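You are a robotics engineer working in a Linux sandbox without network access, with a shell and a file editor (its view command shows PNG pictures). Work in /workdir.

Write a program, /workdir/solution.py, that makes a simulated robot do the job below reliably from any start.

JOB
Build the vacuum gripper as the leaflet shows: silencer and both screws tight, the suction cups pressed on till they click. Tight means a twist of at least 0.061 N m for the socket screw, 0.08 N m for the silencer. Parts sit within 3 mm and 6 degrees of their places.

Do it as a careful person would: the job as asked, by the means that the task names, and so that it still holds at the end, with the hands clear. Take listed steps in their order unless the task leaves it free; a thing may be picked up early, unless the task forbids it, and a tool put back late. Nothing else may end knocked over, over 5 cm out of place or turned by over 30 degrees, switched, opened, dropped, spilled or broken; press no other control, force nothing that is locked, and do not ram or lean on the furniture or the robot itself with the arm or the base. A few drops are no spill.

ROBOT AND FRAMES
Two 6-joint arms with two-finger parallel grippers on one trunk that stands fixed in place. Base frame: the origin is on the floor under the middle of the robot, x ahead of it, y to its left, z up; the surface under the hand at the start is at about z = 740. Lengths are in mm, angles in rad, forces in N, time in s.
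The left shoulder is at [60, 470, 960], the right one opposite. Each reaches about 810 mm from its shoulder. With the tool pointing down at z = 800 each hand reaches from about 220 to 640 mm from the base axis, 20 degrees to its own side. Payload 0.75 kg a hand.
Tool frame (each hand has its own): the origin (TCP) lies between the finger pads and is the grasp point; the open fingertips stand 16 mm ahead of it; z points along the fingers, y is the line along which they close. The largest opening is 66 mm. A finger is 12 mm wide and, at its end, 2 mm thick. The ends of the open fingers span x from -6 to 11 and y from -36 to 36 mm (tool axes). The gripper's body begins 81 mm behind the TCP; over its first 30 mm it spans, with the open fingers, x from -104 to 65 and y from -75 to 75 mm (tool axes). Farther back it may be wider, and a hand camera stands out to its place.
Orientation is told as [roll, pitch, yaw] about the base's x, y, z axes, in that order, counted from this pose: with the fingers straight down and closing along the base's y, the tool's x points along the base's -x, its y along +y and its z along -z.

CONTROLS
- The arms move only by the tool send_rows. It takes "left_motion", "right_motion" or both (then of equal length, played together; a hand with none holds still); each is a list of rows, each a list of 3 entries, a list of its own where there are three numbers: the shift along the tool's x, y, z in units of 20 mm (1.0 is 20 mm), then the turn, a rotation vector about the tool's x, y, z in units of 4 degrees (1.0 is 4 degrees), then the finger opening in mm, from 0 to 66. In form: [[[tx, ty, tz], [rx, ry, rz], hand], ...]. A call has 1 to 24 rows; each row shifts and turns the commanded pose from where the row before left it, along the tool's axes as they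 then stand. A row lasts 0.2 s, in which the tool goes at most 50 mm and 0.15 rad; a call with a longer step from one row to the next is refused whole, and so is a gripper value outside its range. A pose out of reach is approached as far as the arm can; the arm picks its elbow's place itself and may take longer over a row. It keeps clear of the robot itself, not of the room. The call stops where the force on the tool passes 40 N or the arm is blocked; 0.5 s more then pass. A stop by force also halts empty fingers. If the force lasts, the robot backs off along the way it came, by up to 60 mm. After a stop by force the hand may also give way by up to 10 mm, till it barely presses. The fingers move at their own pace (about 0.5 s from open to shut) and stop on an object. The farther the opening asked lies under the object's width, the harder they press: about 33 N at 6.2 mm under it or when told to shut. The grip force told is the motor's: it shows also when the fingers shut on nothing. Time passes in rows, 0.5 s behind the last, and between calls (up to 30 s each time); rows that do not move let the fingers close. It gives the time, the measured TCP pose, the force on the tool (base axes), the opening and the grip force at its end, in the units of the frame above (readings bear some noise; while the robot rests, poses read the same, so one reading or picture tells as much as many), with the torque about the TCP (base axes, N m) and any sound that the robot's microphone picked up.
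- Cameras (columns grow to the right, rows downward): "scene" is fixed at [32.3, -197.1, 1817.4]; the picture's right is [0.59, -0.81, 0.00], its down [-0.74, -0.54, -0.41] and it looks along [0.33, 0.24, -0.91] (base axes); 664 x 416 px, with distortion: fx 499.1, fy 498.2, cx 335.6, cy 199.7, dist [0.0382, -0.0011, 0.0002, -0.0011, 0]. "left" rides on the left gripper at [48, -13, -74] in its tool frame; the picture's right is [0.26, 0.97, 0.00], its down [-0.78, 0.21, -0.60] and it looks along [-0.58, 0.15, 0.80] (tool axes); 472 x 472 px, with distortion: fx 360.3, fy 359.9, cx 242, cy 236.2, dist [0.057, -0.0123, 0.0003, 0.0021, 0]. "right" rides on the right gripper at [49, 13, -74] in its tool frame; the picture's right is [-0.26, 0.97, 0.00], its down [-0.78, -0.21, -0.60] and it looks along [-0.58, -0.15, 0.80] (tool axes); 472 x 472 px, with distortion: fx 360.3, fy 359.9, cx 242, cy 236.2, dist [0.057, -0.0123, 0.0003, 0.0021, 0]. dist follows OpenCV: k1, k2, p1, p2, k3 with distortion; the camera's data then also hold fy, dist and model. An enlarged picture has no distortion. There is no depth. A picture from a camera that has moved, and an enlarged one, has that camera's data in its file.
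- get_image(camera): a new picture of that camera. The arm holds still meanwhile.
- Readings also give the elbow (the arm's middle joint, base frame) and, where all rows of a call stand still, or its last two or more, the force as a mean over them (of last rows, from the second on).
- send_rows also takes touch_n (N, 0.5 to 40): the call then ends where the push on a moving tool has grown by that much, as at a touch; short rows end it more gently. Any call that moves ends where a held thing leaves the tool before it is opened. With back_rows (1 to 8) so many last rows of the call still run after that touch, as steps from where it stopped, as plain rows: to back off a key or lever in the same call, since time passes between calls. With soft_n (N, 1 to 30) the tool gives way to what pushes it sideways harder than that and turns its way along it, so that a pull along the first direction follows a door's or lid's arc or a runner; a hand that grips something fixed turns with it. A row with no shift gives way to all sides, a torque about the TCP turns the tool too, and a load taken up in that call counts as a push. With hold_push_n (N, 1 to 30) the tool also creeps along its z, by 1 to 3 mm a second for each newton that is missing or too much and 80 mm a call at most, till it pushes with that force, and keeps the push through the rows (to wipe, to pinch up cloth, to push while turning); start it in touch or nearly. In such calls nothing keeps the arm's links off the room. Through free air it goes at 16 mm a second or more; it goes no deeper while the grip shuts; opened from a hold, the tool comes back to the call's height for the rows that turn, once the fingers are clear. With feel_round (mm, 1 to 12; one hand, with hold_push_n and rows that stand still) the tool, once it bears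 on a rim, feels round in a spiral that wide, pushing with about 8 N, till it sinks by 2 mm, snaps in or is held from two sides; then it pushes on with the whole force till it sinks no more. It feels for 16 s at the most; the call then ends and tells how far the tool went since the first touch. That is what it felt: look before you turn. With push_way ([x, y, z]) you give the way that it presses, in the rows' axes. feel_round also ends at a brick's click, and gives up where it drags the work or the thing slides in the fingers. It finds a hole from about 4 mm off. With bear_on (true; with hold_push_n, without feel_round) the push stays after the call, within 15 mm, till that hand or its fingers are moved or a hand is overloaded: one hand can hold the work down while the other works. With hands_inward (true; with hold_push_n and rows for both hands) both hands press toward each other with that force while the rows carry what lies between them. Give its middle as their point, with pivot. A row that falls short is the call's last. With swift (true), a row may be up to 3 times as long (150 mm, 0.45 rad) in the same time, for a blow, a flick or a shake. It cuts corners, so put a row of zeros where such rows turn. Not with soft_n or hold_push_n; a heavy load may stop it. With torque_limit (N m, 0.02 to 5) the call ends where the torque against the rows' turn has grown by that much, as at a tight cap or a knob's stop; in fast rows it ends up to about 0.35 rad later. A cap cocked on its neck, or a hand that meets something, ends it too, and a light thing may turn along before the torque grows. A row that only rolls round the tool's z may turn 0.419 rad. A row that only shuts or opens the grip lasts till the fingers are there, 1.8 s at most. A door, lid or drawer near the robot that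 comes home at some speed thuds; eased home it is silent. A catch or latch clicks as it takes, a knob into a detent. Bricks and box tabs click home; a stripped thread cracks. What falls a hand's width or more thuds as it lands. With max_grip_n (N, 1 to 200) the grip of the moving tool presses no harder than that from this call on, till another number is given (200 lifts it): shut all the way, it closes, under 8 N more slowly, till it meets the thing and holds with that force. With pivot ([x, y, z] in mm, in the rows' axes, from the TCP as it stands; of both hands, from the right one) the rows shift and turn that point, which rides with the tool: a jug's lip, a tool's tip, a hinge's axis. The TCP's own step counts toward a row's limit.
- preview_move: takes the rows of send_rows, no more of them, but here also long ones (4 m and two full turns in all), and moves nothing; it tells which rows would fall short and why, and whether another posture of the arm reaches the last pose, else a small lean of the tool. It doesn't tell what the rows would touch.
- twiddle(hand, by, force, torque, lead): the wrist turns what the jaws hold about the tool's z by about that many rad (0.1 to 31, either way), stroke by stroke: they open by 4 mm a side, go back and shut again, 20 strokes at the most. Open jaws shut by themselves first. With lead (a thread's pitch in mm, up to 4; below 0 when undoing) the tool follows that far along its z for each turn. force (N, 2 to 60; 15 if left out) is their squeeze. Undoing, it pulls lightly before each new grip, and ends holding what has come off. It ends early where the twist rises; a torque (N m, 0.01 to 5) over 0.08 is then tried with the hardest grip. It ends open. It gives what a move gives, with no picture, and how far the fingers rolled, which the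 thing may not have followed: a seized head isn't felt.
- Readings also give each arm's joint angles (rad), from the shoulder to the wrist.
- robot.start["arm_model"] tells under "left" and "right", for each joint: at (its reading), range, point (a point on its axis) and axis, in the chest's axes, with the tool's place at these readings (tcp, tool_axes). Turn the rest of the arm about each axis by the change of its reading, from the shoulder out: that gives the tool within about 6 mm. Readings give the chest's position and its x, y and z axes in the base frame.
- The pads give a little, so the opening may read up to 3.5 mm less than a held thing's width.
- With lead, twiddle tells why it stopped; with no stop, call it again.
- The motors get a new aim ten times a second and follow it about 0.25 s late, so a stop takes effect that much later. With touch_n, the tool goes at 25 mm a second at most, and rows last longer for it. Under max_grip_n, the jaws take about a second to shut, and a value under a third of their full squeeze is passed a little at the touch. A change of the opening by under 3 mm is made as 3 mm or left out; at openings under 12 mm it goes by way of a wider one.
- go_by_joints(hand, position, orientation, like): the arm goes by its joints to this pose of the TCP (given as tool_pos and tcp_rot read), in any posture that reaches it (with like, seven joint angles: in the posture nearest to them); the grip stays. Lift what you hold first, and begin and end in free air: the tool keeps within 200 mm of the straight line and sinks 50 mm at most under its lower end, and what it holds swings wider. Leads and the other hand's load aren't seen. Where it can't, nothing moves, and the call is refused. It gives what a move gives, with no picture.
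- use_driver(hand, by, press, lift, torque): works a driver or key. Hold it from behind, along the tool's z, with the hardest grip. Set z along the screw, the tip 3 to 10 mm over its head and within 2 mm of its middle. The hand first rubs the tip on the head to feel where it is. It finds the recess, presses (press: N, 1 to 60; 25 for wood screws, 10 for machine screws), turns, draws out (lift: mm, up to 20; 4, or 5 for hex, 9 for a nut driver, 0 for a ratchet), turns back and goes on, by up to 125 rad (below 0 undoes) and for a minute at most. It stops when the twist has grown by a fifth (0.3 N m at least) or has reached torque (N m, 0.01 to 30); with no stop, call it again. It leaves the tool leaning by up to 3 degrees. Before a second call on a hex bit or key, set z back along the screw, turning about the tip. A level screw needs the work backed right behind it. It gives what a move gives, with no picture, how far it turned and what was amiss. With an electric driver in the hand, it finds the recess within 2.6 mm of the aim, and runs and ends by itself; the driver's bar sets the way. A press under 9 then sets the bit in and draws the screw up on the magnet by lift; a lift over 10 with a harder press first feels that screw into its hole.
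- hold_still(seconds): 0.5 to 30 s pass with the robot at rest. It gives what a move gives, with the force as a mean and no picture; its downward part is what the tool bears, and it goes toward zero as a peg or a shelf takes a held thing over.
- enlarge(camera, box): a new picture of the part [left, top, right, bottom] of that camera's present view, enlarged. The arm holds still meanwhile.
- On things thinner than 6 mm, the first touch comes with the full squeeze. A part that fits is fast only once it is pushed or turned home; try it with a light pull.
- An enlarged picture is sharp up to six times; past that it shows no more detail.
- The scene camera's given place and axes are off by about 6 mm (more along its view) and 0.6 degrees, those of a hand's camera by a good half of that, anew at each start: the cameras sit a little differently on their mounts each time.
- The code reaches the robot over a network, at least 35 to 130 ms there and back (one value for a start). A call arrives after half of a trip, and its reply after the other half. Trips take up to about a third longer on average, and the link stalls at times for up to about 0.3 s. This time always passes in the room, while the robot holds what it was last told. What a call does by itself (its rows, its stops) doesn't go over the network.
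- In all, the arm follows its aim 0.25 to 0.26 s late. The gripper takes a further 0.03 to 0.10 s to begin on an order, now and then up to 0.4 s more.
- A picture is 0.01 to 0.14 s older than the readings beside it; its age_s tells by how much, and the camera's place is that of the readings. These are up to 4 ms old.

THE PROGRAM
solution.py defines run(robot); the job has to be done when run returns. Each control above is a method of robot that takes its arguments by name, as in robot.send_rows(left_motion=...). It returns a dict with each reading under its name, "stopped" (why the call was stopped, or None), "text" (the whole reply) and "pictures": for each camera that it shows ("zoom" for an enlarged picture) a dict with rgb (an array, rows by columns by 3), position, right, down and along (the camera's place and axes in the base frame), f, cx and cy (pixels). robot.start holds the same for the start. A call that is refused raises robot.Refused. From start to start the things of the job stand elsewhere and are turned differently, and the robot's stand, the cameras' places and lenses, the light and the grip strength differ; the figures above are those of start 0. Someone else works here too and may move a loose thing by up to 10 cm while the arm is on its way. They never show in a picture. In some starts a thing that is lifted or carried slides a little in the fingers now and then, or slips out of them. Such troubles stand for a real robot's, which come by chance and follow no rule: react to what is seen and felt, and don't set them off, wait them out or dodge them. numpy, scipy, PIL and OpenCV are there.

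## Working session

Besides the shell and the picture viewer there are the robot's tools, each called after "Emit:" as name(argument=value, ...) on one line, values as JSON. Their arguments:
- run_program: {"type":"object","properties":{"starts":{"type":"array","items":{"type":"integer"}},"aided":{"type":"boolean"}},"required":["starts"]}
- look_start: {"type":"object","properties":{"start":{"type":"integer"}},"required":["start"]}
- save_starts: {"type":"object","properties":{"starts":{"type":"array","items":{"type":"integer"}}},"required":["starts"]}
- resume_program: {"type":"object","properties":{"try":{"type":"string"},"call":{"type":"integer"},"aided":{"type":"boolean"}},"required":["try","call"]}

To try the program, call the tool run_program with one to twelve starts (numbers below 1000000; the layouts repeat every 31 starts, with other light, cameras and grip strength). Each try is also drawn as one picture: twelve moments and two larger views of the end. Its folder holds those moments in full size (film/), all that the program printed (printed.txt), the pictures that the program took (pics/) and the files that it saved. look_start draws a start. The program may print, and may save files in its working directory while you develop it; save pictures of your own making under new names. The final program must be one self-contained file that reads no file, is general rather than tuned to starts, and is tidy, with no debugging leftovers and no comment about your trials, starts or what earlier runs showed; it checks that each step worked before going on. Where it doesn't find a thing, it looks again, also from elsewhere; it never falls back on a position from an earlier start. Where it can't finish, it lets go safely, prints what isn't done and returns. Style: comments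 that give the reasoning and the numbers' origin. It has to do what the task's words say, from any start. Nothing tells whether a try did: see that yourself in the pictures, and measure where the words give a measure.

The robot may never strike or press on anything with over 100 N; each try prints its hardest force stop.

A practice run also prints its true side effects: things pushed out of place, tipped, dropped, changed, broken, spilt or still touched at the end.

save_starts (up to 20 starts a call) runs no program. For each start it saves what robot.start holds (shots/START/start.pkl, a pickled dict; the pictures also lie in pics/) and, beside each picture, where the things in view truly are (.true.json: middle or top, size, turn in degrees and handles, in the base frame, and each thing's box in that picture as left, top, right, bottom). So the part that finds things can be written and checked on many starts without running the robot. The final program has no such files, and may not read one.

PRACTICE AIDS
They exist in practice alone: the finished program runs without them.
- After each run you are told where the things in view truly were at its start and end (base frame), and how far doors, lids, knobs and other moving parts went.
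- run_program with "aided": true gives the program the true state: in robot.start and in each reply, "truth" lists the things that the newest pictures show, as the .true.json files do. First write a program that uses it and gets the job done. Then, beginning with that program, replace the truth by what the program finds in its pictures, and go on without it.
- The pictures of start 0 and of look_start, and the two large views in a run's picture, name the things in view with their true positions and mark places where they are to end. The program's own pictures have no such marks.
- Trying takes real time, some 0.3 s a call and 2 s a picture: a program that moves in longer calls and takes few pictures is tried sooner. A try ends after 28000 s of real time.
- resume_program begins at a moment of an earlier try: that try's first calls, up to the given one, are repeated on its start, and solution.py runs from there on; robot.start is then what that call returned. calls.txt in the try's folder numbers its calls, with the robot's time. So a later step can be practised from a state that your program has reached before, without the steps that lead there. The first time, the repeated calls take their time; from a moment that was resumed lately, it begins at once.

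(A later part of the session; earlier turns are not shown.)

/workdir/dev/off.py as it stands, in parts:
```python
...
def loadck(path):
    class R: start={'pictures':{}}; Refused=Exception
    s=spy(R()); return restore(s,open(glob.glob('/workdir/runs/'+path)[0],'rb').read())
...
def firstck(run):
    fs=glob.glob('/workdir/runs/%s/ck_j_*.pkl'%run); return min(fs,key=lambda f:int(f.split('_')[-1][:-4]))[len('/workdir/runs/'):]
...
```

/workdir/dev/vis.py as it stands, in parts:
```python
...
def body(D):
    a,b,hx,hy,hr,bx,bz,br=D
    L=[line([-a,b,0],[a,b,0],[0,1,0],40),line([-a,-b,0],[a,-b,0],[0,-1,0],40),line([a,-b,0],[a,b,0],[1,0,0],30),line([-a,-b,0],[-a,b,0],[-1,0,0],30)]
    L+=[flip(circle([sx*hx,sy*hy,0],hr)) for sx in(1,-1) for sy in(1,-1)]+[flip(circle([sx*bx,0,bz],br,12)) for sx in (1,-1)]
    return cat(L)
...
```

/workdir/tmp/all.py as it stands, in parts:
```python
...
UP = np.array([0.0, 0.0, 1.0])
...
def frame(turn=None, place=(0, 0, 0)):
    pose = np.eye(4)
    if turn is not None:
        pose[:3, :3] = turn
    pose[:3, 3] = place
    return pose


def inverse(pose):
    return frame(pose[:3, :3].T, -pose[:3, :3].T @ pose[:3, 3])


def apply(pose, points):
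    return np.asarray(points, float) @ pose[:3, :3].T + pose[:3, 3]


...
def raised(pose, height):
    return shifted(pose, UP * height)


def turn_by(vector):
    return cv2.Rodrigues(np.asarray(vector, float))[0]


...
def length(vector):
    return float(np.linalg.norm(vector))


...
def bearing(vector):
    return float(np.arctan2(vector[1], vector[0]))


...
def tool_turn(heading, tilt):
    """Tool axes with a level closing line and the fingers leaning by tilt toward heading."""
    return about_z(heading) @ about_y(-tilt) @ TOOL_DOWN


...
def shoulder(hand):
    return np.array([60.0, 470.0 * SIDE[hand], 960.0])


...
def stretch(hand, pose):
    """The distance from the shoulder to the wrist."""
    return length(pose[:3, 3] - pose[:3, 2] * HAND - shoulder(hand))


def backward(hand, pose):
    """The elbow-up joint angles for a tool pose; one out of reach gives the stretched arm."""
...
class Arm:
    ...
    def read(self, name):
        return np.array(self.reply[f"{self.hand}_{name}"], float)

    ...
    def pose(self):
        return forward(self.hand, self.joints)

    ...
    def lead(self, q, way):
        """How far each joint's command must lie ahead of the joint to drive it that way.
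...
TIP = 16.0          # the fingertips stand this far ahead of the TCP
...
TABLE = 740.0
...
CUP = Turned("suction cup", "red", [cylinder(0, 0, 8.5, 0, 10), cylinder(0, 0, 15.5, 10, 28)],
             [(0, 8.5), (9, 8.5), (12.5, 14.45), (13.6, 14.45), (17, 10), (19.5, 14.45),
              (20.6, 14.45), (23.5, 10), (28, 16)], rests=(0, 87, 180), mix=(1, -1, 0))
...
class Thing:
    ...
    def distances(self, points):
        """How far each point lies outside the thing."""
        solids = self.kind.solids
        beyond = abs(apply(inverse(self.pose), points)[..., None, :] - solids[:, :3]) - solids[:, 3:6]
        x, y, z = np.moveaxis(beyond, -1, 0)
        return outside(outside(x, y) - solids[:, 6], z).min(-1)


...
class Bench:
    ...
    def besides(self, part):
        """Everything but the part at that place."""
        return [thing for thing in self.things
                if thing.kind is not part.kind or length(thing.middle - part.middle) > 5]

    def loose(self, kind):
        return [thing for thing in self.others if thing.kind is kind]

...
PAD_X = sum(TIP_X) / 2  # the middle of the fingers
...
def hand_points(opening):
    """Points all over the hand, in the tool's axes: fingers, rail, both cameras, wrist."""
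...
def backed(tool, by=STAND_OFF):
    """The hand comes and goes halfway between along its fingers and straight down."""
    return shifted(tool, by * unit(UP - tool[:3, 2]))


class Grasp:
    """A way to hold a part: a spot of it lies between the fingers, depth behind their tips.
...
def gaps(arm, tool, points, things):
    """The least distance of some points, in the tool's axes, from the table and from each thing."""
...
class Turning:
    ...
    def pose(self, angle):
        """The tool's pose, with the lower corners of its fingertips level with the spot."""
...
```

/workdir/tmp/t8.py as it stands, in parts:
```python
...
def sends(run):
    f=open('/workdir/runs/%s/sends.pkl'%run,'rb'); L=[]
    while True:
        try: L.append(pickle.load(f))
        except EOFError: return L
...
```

Emit:
run_program(starts=[112,113,114,115,116,117,118,119,120,121,122,123])

```text
start 112: the program ran to its end; ended at 1382 s after 966 calls; force stops 0; side effects: none; picture: runs/032_start112/film.png
truly, at the start (base frame, mm): brass stem middle [533.0, 200.0, 766.0], turned -51.0 degrees; brass stem middle [529.0, 123.0, 766.0], turned -114.0 degrees; brass stem middle [366.0, 149.0, 766.0], turned -127.0 degrees; brass stem middle [288.0, 162.0, 766.0], turned 59.0 degrees; keeper middle [511.0, 307.0, 756.0], turned -92.0 degrees; suction cup middle [291.0, -117.0, 754.0], turned -52.0 degrees; suction cup middle [436.0, 148.0, 754.0], turned 97.0 degrees; suction cup middle [413.0, -366.0, 754.0], turned 46.0 degrees; suction cup middle [515.0, -16.0, 754.0], turned 69.0 degrees; socket screw middle [518.0, -198.0, 763.0], turned -115.0 degrees; socket screw middle [504.0, -228.0, 763.0], turned -115.0 degrees; silencer middle [396.0, -93.0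, 761.0], turned -25.0 degrees; keeper rest middle [511.0, 307.0, 746.0], turned -92.0 degrees; silencer block middle [320.0, -50.0, 747.0], turned -90.0 degrees; stem board middle [360.0, 320.0, 751.0], turned -90.0 degrees; hex driver middle [482.0, -274.0, 807.0], turned -115.0 degrees
truly, at the end (base frame, mm): brass stem middle [479.0, -2.0, 812.0], turned -32.0 degrees; brass stem middle [411.0, -2.0, 812.0], turned -179.0 degrees; brass stem middle [479.0, 102.0, 812.0], turned -124.0 degrees; brass stem middle [411.0, 102.0, 812.0], turned 79.0 degrees; keeper middle [445.0, 49.0, 809.0], turned -90.0 degrees; suction cup middle [479.0, -2.0, 844.0], turned -29.0 degrees; suction cup middle [479.0, 102.0, 844.0], turned 143.0 degrees; suction cup middle [411.0, -2.0, 844.0], turned 1.0 degrees; suction cup middle [411.0, 102.0, 844.0], turned 115.0 degrees; socket screw middle [445.0, 74.0, 799.0], turned -50.0 degrees; socket screw middle [445.0, 26.0, 799.0], turned -6.0 degrees; silencer middle [445.0, -62.0, 806.0], turned -42.0 degrees; hex driver middle [482.0, -274.0, 807.0], turned -115.0 degrees; stem board middle [360.0, 320.0, 751.0], turned -90.0 degrees; keeper rest middle [512.0, 307.0, 746.0], turned -92.0 degrees; peg board middle [360.0, -210.0, 747.0], turned -90.0 degrees
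Looking again: something has been moved.
The vacuum gripper is built.

start 113: the program ran to its end; ended at 895 s after 640 calls; force stops 0; side effects: none; picture: runs/032_start113/film.png
truly, at the start (base frame, mm): brass stem middle [268.0, 312.0, 766.0], turned -161.0 degrees; brass stem middle [502.0, -49.0, 766.0], turned -95.0 degrees; brass stem middle [254.0, -6.0, 766.0], turned -102.0 degrees; brass stem middle [478.0, 12.0, 766.0], turned -105.0 degrees; keeper middle [422.0, 127.0, 756.0], turned -97.0 degrees; suction cup middle [479.0, -234.0, 754.0], turned 102.0 degrees; suction cup middle [339.0, -250.0, 754.0], turned 106.0 degrees; suction cup middle [511.0, -367.0, 754.0], turned -51.0 degrees; suction cup middle [474.0, -157.0, 754.0], turned 7.0 degrees; socket screw middle [422.0, -340.0, 763.0], turned -85.0 degrees; socket screw middle [425.0, -373.0, 763.0], turned -85.0 degrees; silencer middle [280.0, -69.0, 761.0], turned 101.0 degrees; hex driver middle [428.0, -424.0, 807.0], turned -85.0 degrees; stem board middle [310.0, 170.0, 751.0], turned -90.0 degrees; screw block middle [426.0, -385.0, 755.0], turned -85.0 degrees; peg board middle [310.0, -360.0, 747.0], turned -90.0 degrees
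truly, at the end (base frame, mm): brass stem middle [361.0, -152.0, 812.0], turned 54.0 degrees; brass stem middle [429.0, -152.0, 812.0], turned -124.0 degrees; brass stem middle [429.0, -48.0, 812.0], turned -119.0 degrees; keeper middle [395.0, -100.0, 809.0], turned -90.0 degrees; suction cup middle [429.0, -152.0, 844.0], turned 114.0 degrees; suction cup middle [361.0, -48.0, 844.0], turned 141.0 degrees; suction cup middle [361.0, -152.0, 844.0], turned -39.0 degrees; suction cup middle [429.0, -48.0, 844.0], turned -117.0 degrees; socket screw middle [395.0, -124.0, 799.0], turned 14.0 degrees; silencer middle [395.0, -212.0, 806.0], turned 79.0 degrees; hex driver middle [429.0, -423.0, 807.0], turned -85.0 degrees; screw block middle [426.0, -385.0, 755.0], turned -85.0 degrees; peg board middle [310.0, -360.0, 747.0], turned -90.0 degrees; silencer block middle [270.0, -200.0, 747.0], turned -90.0 degrees; stem board middle [310.0, 170.0, 751.0], turned -90.0 degrees; keeper rest middle [422.0, 126.0, 746.0], turned -97.0 degrees
The vacuum gripper is built.

start 114: the program ran to its end; ended at 1034 s after 664 calls; force stops 0; side effects: none; picture: runs/032_start114/film.png
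truly, at the start (base frame, mm): brass stem middle [309.0, 49.0, 766.0], turned -115.0 degrees; brass stem middle [418.0, 189.0, 748.0], turned 44.0 degrees; brass stem middle [557.0, 28.0, 766.0], turned -158.0 degrees; brass stem middle [271.0, 288.0, 766.0], turned 96.0 degrees; keeper middle [458.0, 206.0, 756.0], turned -84.0 degrees; suction cup middle [316.0, -39.0, 754.0], turned -42.0 degrees; suction cup middle [644.0, -237.0, 754.0], turned -93.0 degrees; suction cup middle [513.0, -213.0, 762.0], turned 78.0 degrees; suction cup middle [372.0, -358.0, 754.0], turned 163.0 degrees; socket screw middle [490.0, -314.0, 763.0], turned -90.0 degrees; socket screw middle [489.0, -347.0, 763.0], turned -90.0 degrees; silencer middle [391.0, 67.0, 761.0], turned -67.0 degrees; stem board middle [338.0, 241.0, 751.0], turned -95.0 degrees; keeper rest middle [458.0, 206.0, 746.0], turned -84.0 degrees; silencer block middle [320.0, -150.0, 747.0], turned -90.0 degrees; peg board middle [454.0, -192.0, 747.0], turned -75.0 degrees
truly, at the end (base frame, mm): brass stem middle [479.0, -102.0, 812.0], turned -139.0 degrees; brass stem middle [411.0, -102.0, 812.0], turned 146.0 degrees; brass stem middle [479.0, 2.0, 812.0], turned -169.0 degrees; brass stem middle [411.0, 2.0, 812.0], turned -144.0 degrees; keeper middle [446.0, -50.0, 809.0], turned 90.0 degrees; suction cup middle [411.0, 2.0, 844.0], turned -30.0 degrees; suction cup middle [479.0, 2.0, 844.0], turned -69.0 degrees; suction cup middle [479.0, -102.0, 844.0], turned 90.0 degrees; suction cup middle [411.0, -102.0, 844.0], turned -173.0 degrees; socket screw middle [445.0, -74.0, 799.0], turned -118.0 degrees; silencer middle [445.0, -162.0, 806.0], turned 58.0 degrees; hex driver middle [488.0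, -398.0, 807.0], turned -90.0 degrees; screw block middle [490.0, -359.0, 755.0], turned -90.0 degrees; stem board middle [338.0, 241.0, 751.0], turned -95.0 degrees; keeper rest middle [457.0, 206.0, 746.0], turned -84.0 degrees; peg board middle [453.0, -191.0, 747.0], turned -74.0 degrees
The vacuum gripper is built.

start 115: the program ran to its end; ended at 989 s after 689 calls; force stops 0; side effects: none; picture: runs/032_start115/film.png
truly, at the start (base frame, mm): brass stem middle [318.0, 140.0, 748.0], turned -134.0 degrees; brass stem middle [663.0, 152.0, 766.0], turned 106.0 degrees; brass stem middle [555.0, -17.0, 766.0], turned -158.0 degrees; brass stem middle [543.0, 41.0, 766.0], turned 172.0 degrees; keeper middle [541.0, 186.0, 756.0], turned -81.0 degrees; suction cup middle [394.0, -23.0, 754.0], turned 21.0 degrees; suction cup middle [551.0, -245.0, 754.0], turned 119.0 degrees; suction cup middle [637.0, -66.0, 754.0], turned 94.0 degrees; suction cup middle [514.0, -371.0, 754.0], turned 115.0 degrees; socket screw middle [584.0, -375.0, 763.0], turned -90.0 degrees; socket screw middle [584.0, -408.0, 763.0], turned -90.0 degrees; silencer middle [359.0, -111.0, 761.0], turned 128.0 degrees; stem board middle [417.0, 174.0, 751.0], turned -100.0 degrees; silencer block middle [370.0, -200.0, 747.0], turned -90.0 degrees; peg board middle [410.0, -360.0, 747.0], turned -90.0 degrees; keeper rest middle [541.0, 186.0, 746.0], turned -81.0 degrees
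truly, at the end (base frame, mm): brass stem middle [461.0, -152.0, 812.0], turned 133.0 degrees; brass stem middle [461.0, -48.0, 812.0], turned 77.0 degrees; brass stem middle [529.0, -48.0, 812.0], turned -101.0 degrees; brass stem middle [529.0, -152.0, 812.0], turned 114.0 degrees; keeper middle [496.0, -101.0, 809.0], turned -90.0 degrees; suction cup middle [461.0, -48.0, 844.0], turned 32.0 degrees; suction cup middle [461.0, -152.0, 844.0], turned 177.0 degrees; suction cup middle [529.0, -48.0, 844.0], turned 46.0 degrees; suction cup middle [529.0, -152.0, 844.0], turned 137.0 degrees; socket screw middle [495.0, -124.0, 799.0], turned 157.0 degrees; silencer middle [495.0, -212.0, 806.0], turned 101.0 degrees; hex driver middle [584.0, -458.0, 807.0], turned -90.0 degrees; peg board middle [410.0, -360.0, 747.0], turned -90.0 degrees; screw block middle [584.0, -420.0, 755.0], turned -90.0 degrees; silencer block middle [370.0, -200.0, 747.0], turned -90.0 degrees; stem board middle [417.0, 174.0, 751.0], turned -100.0 degrees
The vacuum gripper is built.

start 116: the program ran to its end; ended at 918 s after 641 calls; force stops 0; side effects: none; picture: runs/032_start116/film.png
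truly, at the start (base frame, mm): brass stem middle [532.0, 105.0, 766.0], turned -65.0 degrees; brass stem middle [409.0, 250.0, 766.0], turned -61.0 degrees; brass stem middle [547.0, 339.0, 766.0], turned -25.0 degrees; brass stem middle [243.0, 133.0, 766.0], turned 124.0 degrees; keeper middle [437.0, 138.0, 756.0], turned -103.0 degrees; suction cup middle [499.0, -106.0, 754.0], turned -139.0 degrees; suction cup middle [514.0, -165.0, 754.0], turned 13.0 degrees; suction cup middle [335.0, -140.0, 754.0], turned -141.0 degrees; suction cup middle [491.0, -39.0, 754.0], turned -145.0 degrees; socket screw middle [474.0, -279.0, 763.0], turned -105.0 degrees; socket screw middle [466.0, -311.0, 763.0], turned -105.0 degrees; silencer middle [390.0, -173.0, 761.0], turned 94.0 degrees; hex driver middle [452.0, -360.0, 807.0], turned -105.0 degrees; stem board middle [310.0, 270.0, 751.0], turned -90.0 degrees; screw block middle [463.0, -323.0, 755.0], turned -105.0 degrees; peg board middle [310.0, -260.0, 747.0], turned -90.0 degrees
truly, at the end (base frame, mm): brass stem middle [429.0, -52.0, 812.0], turned -99.0 degrees; brass stem middle [429.0, 52.0, 812.0], turned -106.0 degrees; brass stem middle [361.0, -52.0, 812.0], turned -93.0 degrees; brass stem middle [361.0, 52.0, 812.0], turned 146.0 degrees; keeper middle [395.0, 0.0, 809.0], turned -90.0 degrees; suction cup middle [361.0, 52.0, 844.0], turned -161.0 degrees; suction cup middle [429.0, -52.0, 844.0], turned 2.0 degrees; suction cup middle [361.0, -52.0, 844.0], turned -96.0 degrees; suction cup middle [429.0, 52.0, 844.0], turned 126.0 degrees; socket screw middle [395.0, -24.0, 799.0], turned -44.0 degrees; silencer middle [395.0, -112.0, 806.0], turned 66.0 degrees; hex driver middle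 [453.0, -359.0, 807.0], turned -105.0 degrees; screw block middle [463.0, -323.0, 755.0], turned -105.0 degrees; stem board middle [310.0, 270.0, 751.0], turned -90.0 degrees; peg board middle [310.0, -260.0, 747.0], turned -90.0 degrees; keeper rest middle [438.0, 138.0, 746.0], turned -103.0 degrees
The vacuum gripper is built.

start 117: the program ran to its end; ended at 1289 s after 809 calls; force stops 0; side effects: none; picture: runs/032_start117/film.png
truly, at the start (base frame, mm): brass stem middle [578.0, 229.0, 766.0], turned -166.0 degrees; brass stem middle [574.0, -59.0, 766.0], turned -60.0 degrees; brass stem middle [415.0, -129.0, 766.0], turned 104.0 degrees; keeper middle [598.0, 64.0, 756.0], turned -89.0 degrees; suction cup middle [448.0, -186.0, 754.0], turned -64.0 degrees; suction cup middle [500.0, -278.0, 754.0], turned -1.0 degrees; suction cup middle [369.0, -341.0, 754.0], turned 76.0 degrees; suction cup middle [442.0, -311.0, 754.0], turned 126.0 degrees; socket screw middle [659.0, -380.0, 763.0], turned -110.0 degrees; socket screw middle [647.0, -411.0, 763.0], turned -110.0 degrees; silencer middle [625.0, -316.0, 761.0], turned -115.0 degrees; stem board middle [460.0, 120.0, 751.0], turned -90.0 degrees; silencer block middle [420.0, -250.0, 747.0], turned -90.0 degrees; keeper rest middle [598.0, 64.0, 746.0], turned -89.0 degrees; peg board middle [460.0, -410.0, 747.0], turned -90.0 degrees; hex driver middle [629.0, -458.0, 807.0], turned -110.0 degrees
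truly, at the end (base frame, mm): brass stem middle [511.0, -98.0, 812.0], turned -102.0 degrees; brass stem middle [579.0, -202.0, 812.0], turned 11.0 degrees; brass stem middle [511.0, -202.0, 812.0], turned 99.0 degrees; keeper middle [544.0, -150.0, 809.0], turned -90.0 degrees; suction cup middle [579.0, -202.0, 844.0], turned -32.0 degrees; suction cup middle [511.0, -98.0, 844.0], turned -11.0 degrees; suction cup middle [579.0, -98.0, 844.0], turned -47.0 degrees; suction cup middle [511.0, -202.0, 844.0], turned 115.0 degrees; socket screw middle [545.0, -174.0, 799.0], turned -136.0 degrees; silencer middle [545.0, -262.0, 806.0], turned -119.0 degrees; peg board middle [460.0, -410.0, 747.0], turned -90.0 degrees; hex driver middle [630.0, -458.0, 807.0], turned -110.0 degrees; silencer block middle [420.0, -250.0, 747.0], turned -90.0 degrees; screw block middle [643.0, -422.0, 755.0], turned -110.0 degrees; stem board middle [460.0, 120.0, 751.0], turned -90.0 degrees
The vacuum gripper is built.

start 118: the program ran to its end; ended at 1047 s after 729 calls; force stops 0; side effects: none; picture: runs/032_start118/film.png
truly, at the start (base frame, mm): brass stem middle [561.0, 219.0, 766.0], turned -58.0 degrees; brass stem middle [295.0, 82.0, 766.0], turned 138.0 degrees; brass stem middle [316.0, -69.0, 766.0], turned 165.0 degrees; brass stem middle [546.0, -197.0, 766.0], turned -115.0 degrees; keeper middle [519.0, 112.0, 756.0], turned -81.0 degrees; suction cup middle [348.0, 12.0, 754.0], turned -166.0 degrees; suction cup middle [390.0, -186.0, 754.0], turned 161.0 degrees; suction cup middle [387.0, -424.0, 754.0], turned 62.0 degrees; suction cup middle [554.0, -262.0, 754.0], turned 85.0 degrees; socket screw middle [468.0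, -304.0, 763.0], turned -86.0 degrees; socket screw middle [471.0, -337.0, 763.0], turned -86.0 degrees; silencer middle [290.0, 124.0, 761.0], turned 126.0 degrees; stem board middle [360.0, 220.0, 751.0], turned -90.0 degrees; keeper rest middle [519.0, 112.0, 746.0], turned -81.0 degrees; silencer block middle [320.0, -150.0, 747.0], turned -90.0 degrees; hex driver middle [474.0, -387.0, 807.0], turned -86.0 degrees
truly, at the end (base frame, mm): brass stem middle [411.0, 2.0, 812.0], turned -101.0 degrees; brass stem middle [479.0, 2.0, 812.0], turned 124.0 degrees; brass stem middle [411.0, -102.0, 812.0], turned 146.0 degrees; brass stem middle [479.0, -102.0, 812.0], turned -101.0 degrees; keeper middle [446.0, -50.0, 809.0], turned -90.0 degrees; suction cup middle [479.0, 2.0, 844.0], turned 172.0 degrees; suction cup middle [479.0, -102.0, 844.0], turned 172.0 degrees; suction cup middle [411.0, -102.0, 844.0], turned 129.0 degrees; suction cup middle [411.0, 2.0, 844.0], turned 117.0 degrees; socket screw middle [445.0, -74.0, 799.0], turned -57.0 degrees; silencer middle [445.0, -162.0, 806.0], turned 20.0 degrees; hex driver middle [475.0, -386.0, 807.0], turned -86.0 degrees; screw block middle [472.0, -349.0, 755.0], turned -86.0 degrees; peg board middle [360.0, -310.0, 747.0], turned -90.0 degrees; stem board middle [360.0, 220.0, 751.0], turned -90.0 degrees; silencer block middle [320.0, -150.0, 747.0], turned -90.0 degrees
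The vacuum gripper is built.

start 119: the program ran to its end; ended at 944 s after 682 calls; force stops 0; side effects: none; picture: runs/032_start119/film.png
truly, at the start (base frame, mm): brass stem middle [296.0, -187.0, 766.0], turned 45.0 degrees; brass stem middle [402.0, -247.0, 766.0], turned -130.0 degrees; brass stem middle [354.0, -193.0, 766.0], turned 65.0 degrees; brass stem middle [281.0, 126.0, 766.0], turned 41.0 degrees; keeper middle [500.0, 118.0, 756.0], turned -104.0 degrees; suction cup middle [374.0, -340.0, 754.0], turned 77.0 degrees; suction cup middle [570.0, -453.0, 754.0], turned 110.0 degrees; suction cup middle [305.0, -502.0, 762.0], turned 30.0 degrees; suction cup middle [294.0, -350.0, 754.0], turned -67.0 degrees; socket screw middle [472.0, -389.0, 763.0], turned -78.0 degrees; socket screw middle [479.0, -421.0, 763.0], turned -78.0 degrees; stem board middle [360.0, 120.0, 751.0], turned -90.0 degrees; silencer block middle [320.0, -250.0, 747.0], turned -90.0 degrees; hex driver middle [489.0, -471.0, 807.0], turned -78.0 degrees; keeper rest middle [500.0, 118.0, 746.0], turned -104.0 degrees; peg board middle [352.0, -454.0, 747.0], turned -99.0 degrees
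truly, at the end (base frame, mm): brass stem middle [479.0, -202.0, 812.0], turned 100.0 degrees; brass stem middle [479.0, -98.0, 812.0], turned 30.0 degrees; keeper middle [445.0, -150.0, 809.0], turned -90.0 degrees; suction cup middle [411.0, -98.0, 844.0], turned 100.0 degrees; suction cup middle [479.0, -98.0, 844.0], turned -81.0 degrees; suction cup middle [479.0, -202.0, 844.0], turned 76.0 degrees; suction cup middle [411.0, -202.0, 844.0], turned -78.0 degrees; socket screw middle [445.0, -174.0, 799.0], turned -38.0 degrees; silencer middle [445.0, -262.0, 806.0], turned -161.0 degrees; hex driver middle [490.0, -470.0, 807.0], turned -78.0 degrees; peg board middle [352.0, -454.0, 747.0], turned -99.0 degrees; screw block middle [482.0, -433.0, 755.0], turned -78.0 degrees; silencer block middle [320.0, -250.0, 747.0], turned -90.0 degrees; stem board middle [360.0, 120.0, 751.0], turned -90.0 degrees
The vacuum gripper is built.

start 120: the program ran to its end; ended at 1060 s after 744 calls; force stops 0; side effects: none; picture: runs/032_start120/film.png
truly, at the start (base frame, mm): brass stem middle [362.0, 125.0, 766.0], turned -2.0 degrees; brass stem middle [513.0, 242.0, 766.0], turned 171.0 degrees; brass stem middle [446.0, -144.0, 766.0], turned -127.0 degrees; brass stem middle [561.0, 196.0, 748.0], turned 92.0 degrees; keeper middle [618.0, 18.0, 756.0], turned -98.0 degrees; suction cup middle [663.0, -415.0, 754.0], turned 136.0 degrees; suction cup middle [570.0, -292.0, 754.0], turned 40.0 degrees; suction cup middle [398.0, -529.0, 754.0], turned 75.0 degrees; suction cup middle [489.0, -521.0, 754.0], turned -170.0 degrees; socket screw middle [589.0, -399.0, 763.0], turned -93.0 degrees; socket screw middle [587.0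, -432.0, 763.0], turned -93.0 degrees; silencer middle [679.0, -161.0, 761.0], turned 87.0 degrees; stem board middle [476.0, 101.0, 751.0], turned -90.0 degrees; silencer block middle [420.0, -250.0, 747.0], turned -90.0 degrees; peg board middle [460.0, -410.0, 747.0], turned -90.0 degrees; keeper rest middle [618.0, 18.0, 746.0], turned -98.0 degrees
truly, at the end (base frame, mm): brass stem middle [579.0, -99.0, 812.0], turned -56.0 degrees; brass stem middle [511.0, -99.0, 812.0], turned -146.0 degrees; brass stem middle [511.0, -202.0, 812.0], turned -116.0 degrees; brass stem middle [579.0, -203.0, 812.0], turned 34.0 degrees; keeper middle [545.0, -151.0, 809.0], turned -90.0 degrees; suction cup middle [579.0, -203.0, 844.0], turned 147.0 degrees; suction cup middle [511.0, -99.0, 844.0], turned -38.0 degrees; suction cup middle [579.0, -99.0, 844.0], turned -82.0 degrees; suction cup middle [511.0, -202.0, 844.0], turned -112.0 degrees; socket screw middle [545.0, -174.0, 799.0], turned -34.0 degrees; hex driver middle [585.0, -482.0, 807.0], turned -93.0 degrees; peg board middle [460.0, -410.0, 747.0], turned -90.0 degrees; silencer block middle [420.0, -250.0, 747.0], turned -90.0 degrees; screw block middle [587.0, -444.0, 755.0], turned -93.0 degrees
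The vacuum gripper is built.

start 121: the program ran to its end; ended at 1299 s after 847 calls; force stops 0; side effects: none; picture: runs/032_start121/film.png
truly, at the start (base frame, mm): brass stem middle [456.0, 339.0, 766.0], turned -179.0 degrees; brass stem middle [529.0, 157.0, 766.0], turned -177.0 degrees; brass stem middle [360.0, 175.0, 766.0], turned -1.0 degrees; brass stem middle [341.0, 359.0, 766.0], turned 140.0 degrees; keeper middle [545.0, 300.0, 756.0], turned -81.0 degrees; suction cup middle [602.0, -123.0, 754.0], turned -51.0 degrees; suction cup middle [359.0, 117.0, 754.0], turned -124.0 degrees; suction cup middle [511.0, -103.0, 754.0], turned 37.0 degrees; suction cup middle [355.0, -182.0, 762.0], turned 65.0 degrees; socket screw middle [559.0, -195.0, 763.0], turned -92.0 degrees; socket screw middle [558.0, -228.0, 763.0], turned -92.0 degrees; silencer middle [588.0, 52.0, 761.0], turned 76.0 degrees; silencer block middle [370.0, -50.0, 747.0], turned -90.0 degrees; peg board middle [396.0, -199.0, 747.0], turned -106.0 degrees; stem board middle [410.0, 320.0, 751.0], turned -90.0 degrees; hex driver middle [555.0, -279.0, 807.0], turned -92.0 degrees
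truly, at the end (base frame, mm): brass stem middle [461.0, 102.0, 812.0], turned 140.0 degrees; brass stem middle [461.0, -2.0, 812.0], turned -147.0 degrees; brass stem middle [529.0, 102.0, 812.0], turned -48.0 degrees; brass stem middle [529.0, -2.0, 812.0], turned -49.0 degrees; keeper middle [496.0, 50.0, 809.0], turned -90.0 degrees; suction cup middle [529.0, -2.0, 844.0], turned -60.0 degrees; suction cup middle [529.0, 102.0, 844.0], turned -158.0 degrees; suction cup middle [461.0, -2.0, 844.0], turned -8.0 degrees; suction cup middle [461.0, 102.0, 844.0], turned -82.0 degrees; silencer middle [495.0, -62.0, 806.0], turned -106.0 degrees; hex driver middle [555.0, -279.0, 807.0], turned -92.0 degrees; stem board middle [410.0, 320.0, 751.0], turned -90.0 degrees; peg board middle [395.0, -198.0, 747.0], turned -106.0 degrees; keeper rest middle [544.0, 299.0, 746.0], turned -81.0 degrees; screw block middle [557.0, -240.0, 755.0], turned -92.0 degrees
The vacuum gripper is built.

start 122: the program ran to its end; ended at 889 s after 639 calls; force stops 0; side effects: none; picture: runs/032_start122/film.png
truly, at the start (base frame, mm): brass stem middle [415.0, 283.0, 766.0], turned -22.0 degrees; brass stem middle [245.0, 227.0, 766.0], turned -113.0 degrees; brass stem middle [367.0, 309.0, 766.0], turned -176.0 degrees; brass stem middle [256.0, 32.0, 766.0], turned -18.0 degrees; keeper middle [447.0, 147.0, 756.0], turned -123.0 degrees; suction cup middle [243.0, -351.0, 762.0], turned -165.0 degrees; suction cup middle [481.0, 13.0, 754.0], turned 78.0 degrees; suction cup middle [327.0, -476.0, 754.0], turned 148.0 degrees; suction cup middle [516.0, -213.0, 754.0], turned 42.0 degrees; socket screw middle [427.0, -372.0, 763.0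], turned -87.0 degrees; socket screw middle [429.0, -405.0, 763.0], turned -87.0 degrees; silencer middle [316.0, -130.0, 761.0], turned -137.0 degrees; stem board middle [310.0, 170.0, 751.0], turned -90.0 degrees; keeper rest middle [447.0, 147.0, 746.0], turned -123.0 degrees; silencer block middle [270.0, -200.0, 747.0], turned -90.0 degrees; hex driver middle [432.0, -456.0, 807.0], turned -87.0 degrees
truly, at the end (base frame, mm): brass stem middle [361.0, -48.0, 812.0], turned 11.0 degrees; brass stem middle [361.0, -152.0, 812.0], turned 46.0 degrees; brass stem middle [429.0, -48.0, 812.0], turned 63.0 degrees; brass stem middle [429.0, -152.0, 812.0], turned -40.0 degrees; keeper middle [395.0, -101.0, 809.0], turned -90.0 degrees; suction cup middle [361.0, -152.0, 844.0], turned -142.0 degrees; suction cup middle [361.0, -48.0, 844.0], turned 88.0 degrees; suction cup middle [429.0, -152.0, 844.0], turned -145.0 degrees; suction cup middle [429.0, -48.0, 844.0], turned 54.0 degrees; socket screw middle [395.0, -124.0, 799.0], turned 50.0 degrees; silencer middle [395.0, -212.0, 806.0], turned -119.0 degrees; hex driver middle [432.0, -455.0, 807.0], turned -87.0 degrees; screw block middle [430.0, -417.0, 755.0], turned -87.0 degrees; peg board middle [304.0, -345.0, 747.0], turned -99.0 degrees; silencer block middle [270.0, -200.0, 747.0], turned -90.0 degrees; stem board middle [310.0, 170.0, 751.0], turned -90.0 degrees
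The vacuum gripper is built.

start 123: the program ran to its end; ended at 2305 s after 1495 calls; force stops 0; side effects: none; picture: runs/032_start123/film.png
truly, at the start (base frame, mm): brass stem middle [476.0, 106.0, 766.0], turned 2.0 degrees; brass stem middle [619.0, 532.0, 766.0], turned -102.0 degrees; brass stem middle [597.0, 486.0, 766.0], turned 89.0 degrees; brass stem middle [515.0, 232.0, 766.0], turned -177.0 degrees; keeper middle [594.0, 370.0, 756.0], turned -99.0 degrees; suction cup middle [432.0, -35.0, 754.0], turned -57.0 degrees; suction cup middle [420.0, 247.0, 754.0], turned -16.0 degrees; suction cup middle [640.0, 66.0, 754.0], turned -156.0 degrees; suction cup middle [426.0, -159.0, 762.0], turned -54.0 degrees; socket screw middle [595.0, -97.0, 763.0], turned -93.0 degrees; socket screw middle [593.0, -130.0, 763.0], turned -93.0 degrees; silencer middle [612.0, 7.0, 761.0], turned 105.0 degrees; silencer block middle [420.0, 50.0, 747.0], turned -90.0 degrees; peg board middle [427.0, -140.0, 747.0], turned -90.0 degrees; hex driver middle [589.0, -180.0, 807.0], turned -93.0 degrees; screw block middle [592.0, -142.0, 755.0], turned -93.0 degrees
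truly, at the end (base frame, mm): brass stem middle [511.0, 98.0, 812.0], turned -124.0 degrees; brass stem middle [511.0, 202.0, 812.0], turned 55.0 degrees; brass stem middle [579.0, 98.0, 812.0], turned -120.0 degrees; keeper middle [545.0, 149.0, 809.0], turned -90.0 degrees; suction cup middle [579.0, 202.0, 844.0], turned -23.0 degrees; suction cup middle [511.0, 202.0, 844.0], turned -18.0 degrees; suction cup middle [511.0, 98.0, 844.0], turned 69.0 degrees; silencer middle [545.0, 38.0, 806.0], turned 83.0 degrees; stem board middle [460.0, 420.0, 751.0], turned -90.0 degrees; keeper rest middle [593.0, 370.0, 746.0], turned -99.0 degrees; hex driver middle [590.0, -180.0, 807.0], turned -93.0 degrees; peg board middle [426.0, -141.0, 747.0], turned -90.0 degrees
Looking again: something has been moved.
Trying anew: there is no way to bring a screw to its place.
Trying anew: there is no way to bring a suction cup to its place.
Trying anew: there is no way to bring a suction cup to its place.
Trying anew: there is no way to bring a suction cup to its place.
Trying anew: there is no way to bring a suction cup to its place.
Trying anew: there is no way to bring a suction cup to its place.
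Trying anew: there is no way to bring a suction cup to its place.
Trying anew: there is no way to bring a suction cup to its place.
Trying anew: there is no way to bring a suction cup to its place.
Trying anew: there is no way to bring a suction cup to its place.
Trying anew: there is no way to bring a suction cup to its place.
CRASH
```

```bash
cd /workdir; export OMP_NUM_THREADS=1; tail -4 runs/032_start123/log.txt | cut -c1-100; python3 dev/tend.py '032*'; grep -n "MOVE\|TROUBLE\|MISS\|PUT BACK\|freeing" runs/032_start123/log.txt | cut -c1-160 | head -28; python3 - <<'EOF'
import pickle,glob
s=pickle.load(open(glob.glob('/workdir/shots/*/start.pkl')[0],'rb'))
m=s['arm_model']['left']
print([j['range'] for j in m['joints']] if 'joints' in m else m)
EOF
```

```text
                                                                                      ^^^^^^^^^^^^^^
RuntimeError: time cap

[1496 2305s v390] END
112 lean 0.00: .317 .293 | lean 0.06: .110 .133 | lean 0.00: .113 .130
113 lean 0.00: .297 .303 | lean 0.00: .123 .120 | lean 0.00: .130 .133
114 lean 0.00: .290 .273 | lean 0.06: .113 .147 | lean 0.00: .097 .110
115 lean 0.00: .260 .277 | lean 0.06: .093 .077 .100 | lean 0.00: .123 .100
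116 lean 0.00: .327 .323 | lean 0.00: .127 .137 | lean 0.00: .120 .157
117 lean 0.00: .277 .263 | lean 0.16: .067 .090 .113 | lean 0.04: .103 .123
118 lean 0.00: .237 .260 | lean 0.06: .067 .090 .113 | lean 0.00: .160 .100
119 lean 0.00: .260 .303 | lean 0.00: .047 .110 .133 | lean 0.00: .153 .093
120 lean 0.00: .290 .283 | lean 0.06: .130 .120 | lean 0.02: .113 .107
121 lean 0.06: .260 .237 | lean 0.32: .080 .090 .117 | lean 0.06: .110 .113
122 lean 0.00: .270 .247 | lean 0.00: .107 .103 | lean 0.00: .073 .093 .077 .070 .090
123 lean 0.50: .233 .250 | lean 0.02: .123 .103 | lean 0.06: .080 .097 .107
40:[57 79s v26] freeing suction cup [643.58  67.38 754.2 ] inf None
41:[57 79s v26] MOVE silencer right [617.   7. 760.] -> [549.  38. 808.]  w 19 cost 4.3 pick 48/583 [ 0.2  0.4 -0.2] put 48/569 [-0.7  0.6  1. ]
118:[252 410s v32] freeing suction cup [643.58  67.38 754.2 ] inf None
119:[252 410s v32] MOVE stem left [519. 232. 766.] -> [583.  98. 812.]  w 12.5 cost 2.8 pick 24/485 [ 0.5  0.9 -1.6] put 24/562 [-0.   0.9  0. ]
132:[274 454s v37] MOVE stem left [623. 535. 765.] -> [515.  98. 812.]  w 12.5 cost 0.6 pick 16/516 [ 0.1  0.8 -0.4] put 16/537 [-0.   0.9  0.1]
145:[297 488s v42] MOVE stem left [480. 107. 766.] -> [583. 202. 812.]  w 12.5 cost 1.1 pick 24/497 [-0.5  0.7  1.1] put 24/508 [-0.1  0.7  0.1]
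157:[323 521s v47] MOVE stem left [601. 488. 766.] -> [515. 202. 812.]  w 12.5 cost 0.4 pick 0/544 [-0.   1.1 -0. ] put 0/535 [-0.   1.2 -0.1]
169:[355 560s v52] MOVE keeper left [596. 372. 756.] -> [549. 150. 808.]  w 30 cost 2.9 pick 16/546 [0.3 1.2 1.4] put 16/556 [0.3 1.1 2. ]
184:[381 595s v57] MOVE screw right [599. -97. 763.] -> [430. 140. 744.] RELAY w 8.5 cost 24.2 pick 40/551 [-0.8  0.7 -1.8] put 47/575 [-0.9  0.6  1.2]
194:[405 645s v60] MOVE screw left [431. 141. 744.] -> [549. 174. 804.]  w 8.5 cost 10.1 pick 55/480 [-1.1  1.2  2.3] put 32/534 [-0.6  1.1 -1.5]
198:[409 661s v62] TROUBLE something has been moved
282:[464 734s v88] MOVE screw left [435. 141. 743.] -> [549. 174. 804.]  w 8.5 cost 10.3 pick 55/464 [-1.2  1.1  2.4] put 32/534 [-0.6  1.1 -1.5]
294:[488 798s v92] TROUBLE there is no way to bring a screw to its place
306:[544 876s v118] MOVE screw right [ 597. -130.  763.] -> [430. 140. 744.] RELAY w 8.5 cost 24.3 pick 40/549 [-0.8  0.9 -1.7] put 47/575 [-0.9  0.6  1.2]
316:[565 926s v121] MOVE screw left [432. 142. 744.] -> [549. 126. 804.]  w 8.5 cost 10.1 pick 55/480 [-1.1  1.2  2.3] put 32/540 [0.6 1.  1.7]
325:[587 960s v125] MISS [ 0.5   0.01 27.99]
331:[595 969s v127] MISS [-1.78  0.21 27.92]
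337:[607 982s v129] MISS [ 1.67 -2.05 27.93]
343:[614 991s v131] MISS [ 0.23 -1.99 28.36]
349:[621 999s v133] MISS [-0.54  0.08 28.11]
458:[919 1375s v137] freeing suction cup [644.59  65.82 754.04] inf None
459:[919 1375s v137] MOVE suction cup right [ 431. -160.  762.] -> [515.  98. 844.]  w 30 cost 3.1 pick 48/527 [-0.8  1.4 -0.8] put 48/580 [0.5 0.6 2.5]
474:[946 1431s v142] freeing suction cup [644.59  65.82 754.04] inf None
475:[946 1431s v142] MOVE suction cup left [438. -35. 754.] -> [583. 202. 844.]  w 30 cost 0.7 pick 24/550 [ 0.   0.7 -0.1] put 24/512 [-0.1  0.7  0.1]
491:[970 1479s v147] freeing suction cup [644.59  65.82 754.04] inf None
492:[970 1479s v147] MOVE suction cup left [424. 248. 754.] -> [515. 202. 844.]  w 30 cost 0.3 pick 0/430 [-0.   0.8 -0. ] put 0/539 [-0.   1.3 -0.1]
507:[998 1523s v152] freeing suction cup [644.59  65.82 754.04] inf None
508:[998 1523s v152] TROUBLE there is no way to bring a suction cup to its place
{'at': [0.9889, 0.70546, 0.0, 0.7107, 0.00087, 1.74166, 0.98681], 'range': [[-3.05433, 3.05433], [-1.81514, 1.22173], [0.0, 0.0], [0.03491, 3.10669], [-3.05433, 3.05433], [-1.8326, 2.19911], [-3.05433, 3.05433]], 'point': [[60.0, 470.0, -48.0], [60.0, 470.0, 0.0], [60.0, 470.0, 0.0], [191.8, 269.6, 189.8], [300.4, 104.6, 220.6], [354.7, 22.0, 236.0], [353.7, 23.4, 131.3]], 'axis': [[0.0, 0.0, -1.0], [0.8354, 0.5496, 0.0], [0.0, 0.0, 0.0], [0.8354, 0.5496, 0.0], [-0.5431, 0.8254, -0.154], [0.8355, 0.5495, -0.0009], [0.0096, -0.013, 0.9999]], 'slides': [False, False, False, False, False, False, False], 'tcp': [352.9, 24.6, 36.3], 'tool_axes': [[-1.0, 0.0014, 0.0089], [0.0015, 0.9999, 0.013], [-0.0088, 0.013, -0.9999]]}
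```

View /workdir/tmp/m.png

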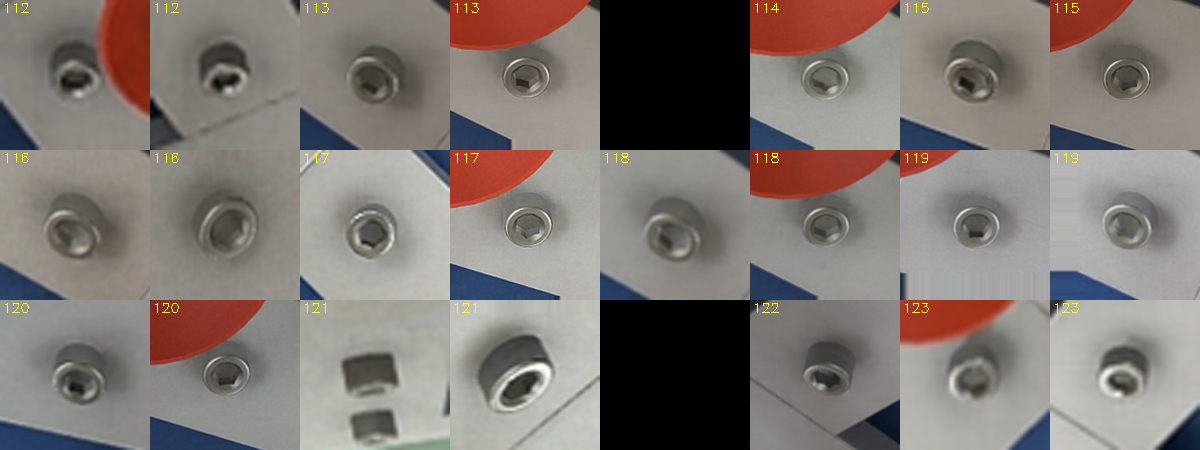

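```bash
cd /workdir; cat > tmp/t35.py <<'EOF'
exec(open('/workdir/dev/off.py').read())
from scipy.optimize import differential_evolution
for run in ('029_start30','030_start61','032_start123'):
    job=loadck(firstck(run)); b=job.bench; cup=min(b.loose(CUP),key=lambda p:length(p.middle-(640,66,754))); things=b.besides(cup)
    print(run,cup.middle,b.body.pose[:2,3],[np.degrees(a.offsets[1]).round(2) for a in job.arms])
    for arm in job.arms:
      for name,opening,xr,lim in (('std',38,(0,3),597),('wide',36,(-8,8),597),('wide601',36,(-8,8),601)):
        def f(x,v=False):
            h,t,l,a=x
            turn=tool_turn(h,t)@turn_by((l,0,0)); slope=abs(turn[2,1])
            tool=frame(turn,cup.pose[:3,3]+UP*(27-slope*15.5)-turn@(PAD_X+a,0,TIP-2.5))
            q=backward(arm.hand,tool); s=stretch(arm.hand,tool); r1=q[1]-arm.offsets[1]
            P=hand_points(round(opening/np.sqrt(1-slope**2))); W=apply(tool,P); doubt=0.03*np.maximum(np.linalg.norm(P,axis=1)-30,0)*0
            g=min((b.body.distances(W)-doubt).min(),(W[:,2]-TABLE-doubt).min())
            if v: print('  ',arm.hand,name,x,'gap %.1f stretch %.0f q1 %.3f read %.3f q4 %.2f'%(g,s,q[1],r1,q[4]))
            return -g+3*max(s-lim,0)+1000*max(r1-1.215,0)+300*max(.25-q[4],0)
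        h0=bearing(cup.middle-shoulder(arm.hand))
        r=differential_evolution(f,[(h0-.8,h0+.8),(0.2,1.4),(-.5,.5),xr],seed=1,maxiter=40,popsize=12,tol=1e-3); f(r.x,True)
EOF
OMP_NUM_THREADS=1 python3 tmp/t35.py
```

```text
029_start30 [644.    65.97 753.94] [548.97 149.76] [np.float64(0.18), np.float64(0.44)]
   left std [-0.53  0.6  -0.    2.98] gap 4.8 stretch 596 q1 1.218 read 1.215 q4 0.77
   left wide [-0.52  0.62 -0.    7.95] gap 6.8 stretch 596 q1 1.218 read 1.215 q4 0.75
   left wide601 [-0.52  0.62 -0.    7.95] gap 6.8 stretch 596 q1 1.218 read 1.215 q4 0.75
   right std [ 0.76  0.96 -0.    2.96] gap -1.9 stretch 625 q1 1.441 read 1.434 q4 0.46
   right wide [ 0.76  0.98 -0.    7.77] gap 0.5 stretch 625 q1 1.440 read 1.432 q4 0.44
   right wide601 [ 0.76  0.98 -0.    7.77] gap 0.5 stretch 625 q1 1.440 read 1.432 q4 0.44
030_start61 [644.35  65.89 754.01] [548.8  150.05] [np.float64(0.12), np.float64(0.5)]
   left std [-0.53  0.6   0.    2.98] gap 5.0 stretch 596 q1 1.217 read 1.215 q4 0.77
   left wide [-0.53  0.62  0.    7.85] gap 6.6 stretch 596 q1 1.217 read 1.215 q4 0.75
   left wide601 [-0.53  0.62  0.    7.85] gap 6.6 stretch 596 q1 1.217 read 1.215 q4 0.75
   right std [ 0.76  0.96 -0.    3.  ] gap -1.4 stretch 625 q1 1.439 read 1.431 q4 0.47
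   right wide [ 0.76  0.98 -0.    8.  ] gap 1.1 stretch 626 q1 1.438 read 1.430 q4 0.45
   right wide601 [ 0.76  0.98 -0.    8.  ] gap 1.1 stretch 626 q1 1.438 read 1.430 q4 0.45
032_start123 [643.58  67.38 754.2 ] [548.85 150.4 ] [np.float64(0.08), np.float64(0.58)]
   left std [-0.53  0.59 -0.    2.96] gap 5.1 stretch 596 q1 1.216 read 1.215 q4 0.78
   left wide [-0.51  0.62 -0.01  7.97] gap 7.0 stretch 596 q1 1.216 read 1.215 q4 0.76
   left wide601 [-0.51  0.61 -0.01  7.97] gap 7.0 stretch 596 q1 1.216 read 1.215 q4 0.76
   right std [ 0.78  0.97 -0.    2.94] gap -2.1 stretch 625 q1 1.442 read 1.432 q4 0.45
   right wide [0.77 0.99 0.   8.  ] gap 0.2 stretch 625 q1 1.442 read 1.431 q4 0.43
   right wide601 [0.77 0.99 0.   8.  ] gap 0.2 stretch 625 q1 1.442 read 1.431 q4 0.43
```

```bash
cd /workdir; cat > tmp/t36.py <<'EOF'
exec(open('/workdir/dev/off.py').read())
run='032_start123'
job=loadck(firstck(run)); b=job.bench; cup=min(b.loose(CUP),key=lambda p:length(p.middle-(640,66,754))); things=b.besides(cup); arm=job.arms[0]
for aside in (3,8):
 for t in np.arange(.56,.75,.02):
  out=[]
  for h in (-.6,-.55,-.5):
    g=Grasp(UP*27,h,t,31,depth=2.5,aside=aside,room=7); tool=frame(place=cup.pose[:3,3])@g.tool
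    ends=backed(tool),raised(tool,45)
    steps=[share*(inverse(tool)@end)[:3,3] for end in ends for share in (.4,1)]
    P=hand_points(g.opening); G=[gaps(arm,tool,P+s,[b.body])[1] for s in [0]+steps]
    out.append('q1 %.3f s %.0f gap %.1f/%.1f/%.1f'%(backward('left',tool)[1],stretch('left',tool),b.body.distances(apply(tool,P)).min(),G[0],min(G)))
  print(aside,'%.2f'%t,' | '.join(out))
# how far the shoulder's reading has gone in all runs
M=[]
for f in glob.glob('/workdir/runs/0[23]*/sends.pkl'):
    with open(f,'rb') as h:
        try:
            while 1:
                r=pickle.load(h)
                if r[3][1]>1.17: M.append((round(r[3][1],3),round(r[2][1],3),int(r[4][1]),f[14:26]))
        except Exception: pass
print([(float(a),float(b),c,d) for a,b,c,d in sorted(M)[::-1][:12]])
print(arm.lead(np.array([0,1.2,0,0,0,0]),1),arm.lead(np.array([0,1.2,0,0,0,0]),-1))
EOF
OMP_NUM_THREADS=1 python3 tmp/t36.py
```

```text
3 0.56 q1 1.263 s 601 gap 2.5/1.5/1.5 | q1 1.265 s 601 gap 4.6/3.6/3.6 | q1 1.272 s 602 gap 6.5/5.3/5.3
3 0.58 q1 1.227 s 597 gap 1.4/0.4/0.4 | q1 1.229 s 598 gap 3.8/2.8/2.8 | q1 1.234 s 598 gap 5.2/4.0/4.0
3 0.60 q1 1.199 s 594 gap 0.2/-0.8/-0.8 | q1 1.201 s 594 gap 3.2/2.2/2.2 | q1 1.206 s 595 gap 3.8/2.6/2.6
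3 0.62 q1 1.177 s 590 gap -0.2/-1.2/-1.2 | q1 1.178 s 591 gap 2.6/1.4/1.4 | q1 1.182 s 591 gap 2.5/1.4/1.4
3 0.64 q1 1.157 s 587 gap -0.6/-1.6/-1.6 | q1 1.159 s 587 gap 1.3/0.0/0.0 | q1 1.163 s 588 gap 1.3/0.0/0.0
3 0.66 q1 1.140 s 584 gap -0.9/-1.9/-1.9 | q1 1.142 s 584 gap 0.0/-1.9/-1.9 | q1 1.145 s 584 gap 0.0/-1.9/-1.9
3 0.68 q1 1.126 s 580 gap -1.8/-3.9/-3.9 | q1 1.127 s 580 gap -1.8/-3.9/-3.9 | q1 1.131 s 581 gap -1.8/-3.9/-3.9
3 0.70 q1 1.113 s 577 gap -3.8/-5.9/-5.9 | q1 1.114 s 577 gap -3.8/-5.9/-5.9 | q1 1.117 s 578 gap -3.8/-5.9/-5.9
3 0.72 q1 1.101 s 574 gap -5.8/-8.0/-8.0 | q1 1.102 s 574 gap -5.8/-8.0/-8.0 | q1 1.105 s 575 gap -5.8/-8.0/-8.0
3 0.74 q1 1.091 s 571 gap -7.9/-10.0/-10.0 | q1 1.092 s 571 gap -7.9/-10.0/-10.0 | q1 1.095 s 572 gap -7.9/-10.0/-10.0
8 0.56 q1 1.324 s 605 gap 5.6/4.7/4.7 | q1 1.329 s 605 gap 7.6/6.6/6.6 | q1 1.345 s 605 gap 10.0/8.9/8.9
8 0.58 q1 1.265 s 601 gap 4.6/3.6/3.6 | q1 1.268 s 601 gap 6.7/5.7/5.7 | q1 1.274 s 602 gap 8.8/7.7/7.7
8 0.60 q1 1.229 s 598 gap 3.6/2.6/2.6 | q1 1.231 s 598 gap 5.9/4.9/4.9 | q1 1.236 s 598 gap 7.6/6.4/6.4
8 0.62 q1 1.201 s 594 gap 2.7/1.7/1.7 | q1 1.203 s 594 gap 5.2/4.2/4.2 | q1 1.207 s 595 gap 6.3/4.7/4.7
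8 0.64 q1 1.178 s 591 gap 1.8/0.8/0.8 | q1 1.180 s 591 gap 4.6/2.9/2.9 | q1 1.184 s 591 gap 5.0/2.9/2.9
8 0.66 q1 1.159 s 587 gap 1.2/0.3/0.3 | q1 1.160 s 587 gap 3.1/1.0/1.0 | q1 1.164 s 588 gap 3.1/1.0/1.0
8 0.68 q1 1.142 s 584 gap 0.9/-0.9/-0.9 | q1 1.143 s 584 gap 1.3/-0.9/-0.9 | q1 1.147 s 585 gap 1.3/-0.9/-0.9
8 0.70 q1 1.127 s 581 gap -0.6/-2.8/-2.8 | q1 1.128 s 581 gap -0.6/-2.8/-2.8 | q1 1.132 s 581 gap -0.6/-2.8/-2.8
8 0.72 q1 1.114 s 577 gap -2.6/-4.7/-4.7 | q1 1.115 s 578 gap -2.6/-4.7/-4.7 | q1 1.118 s 578 gap -2.6/-4.7/-4.7
8 0.74 q1 1.102 s 574 gap -4.5/-6.6/-6.6 | q1 1.103 s 574 gap -4.5/-6.6/-6.6 | q1 1.106 s 575 gap -4.5/-6.6/-6.6
[(1.214, 1.209, 1, '030_start55/'), (1.207, 1.209, 1, '030_start55/'), (1.207, 1.203, 1, '030_start55/'), (1.196, 1.195, 1, '031_start102'), (1.195, 1.197, 1, '032_start117'), (1.195, 1.193, 1, '032_start117'), (1.193, 1.195, 1, '031_start102'), (1.192, 1.193, 1, '029_start24/'), (1.192, 1.193, 1, '029_start24/'), (1.191, 1.194, 1, '029_start24/'), (1.191, 1.192, 1, '032_start117'), (1.191, 1.191, 1, '029_start24/')]
[ 0.    0.    0.01  0.   -0.01  0.  ] [-0.   -0.04 -0.   -0.   -0.02 -0.  ]
```

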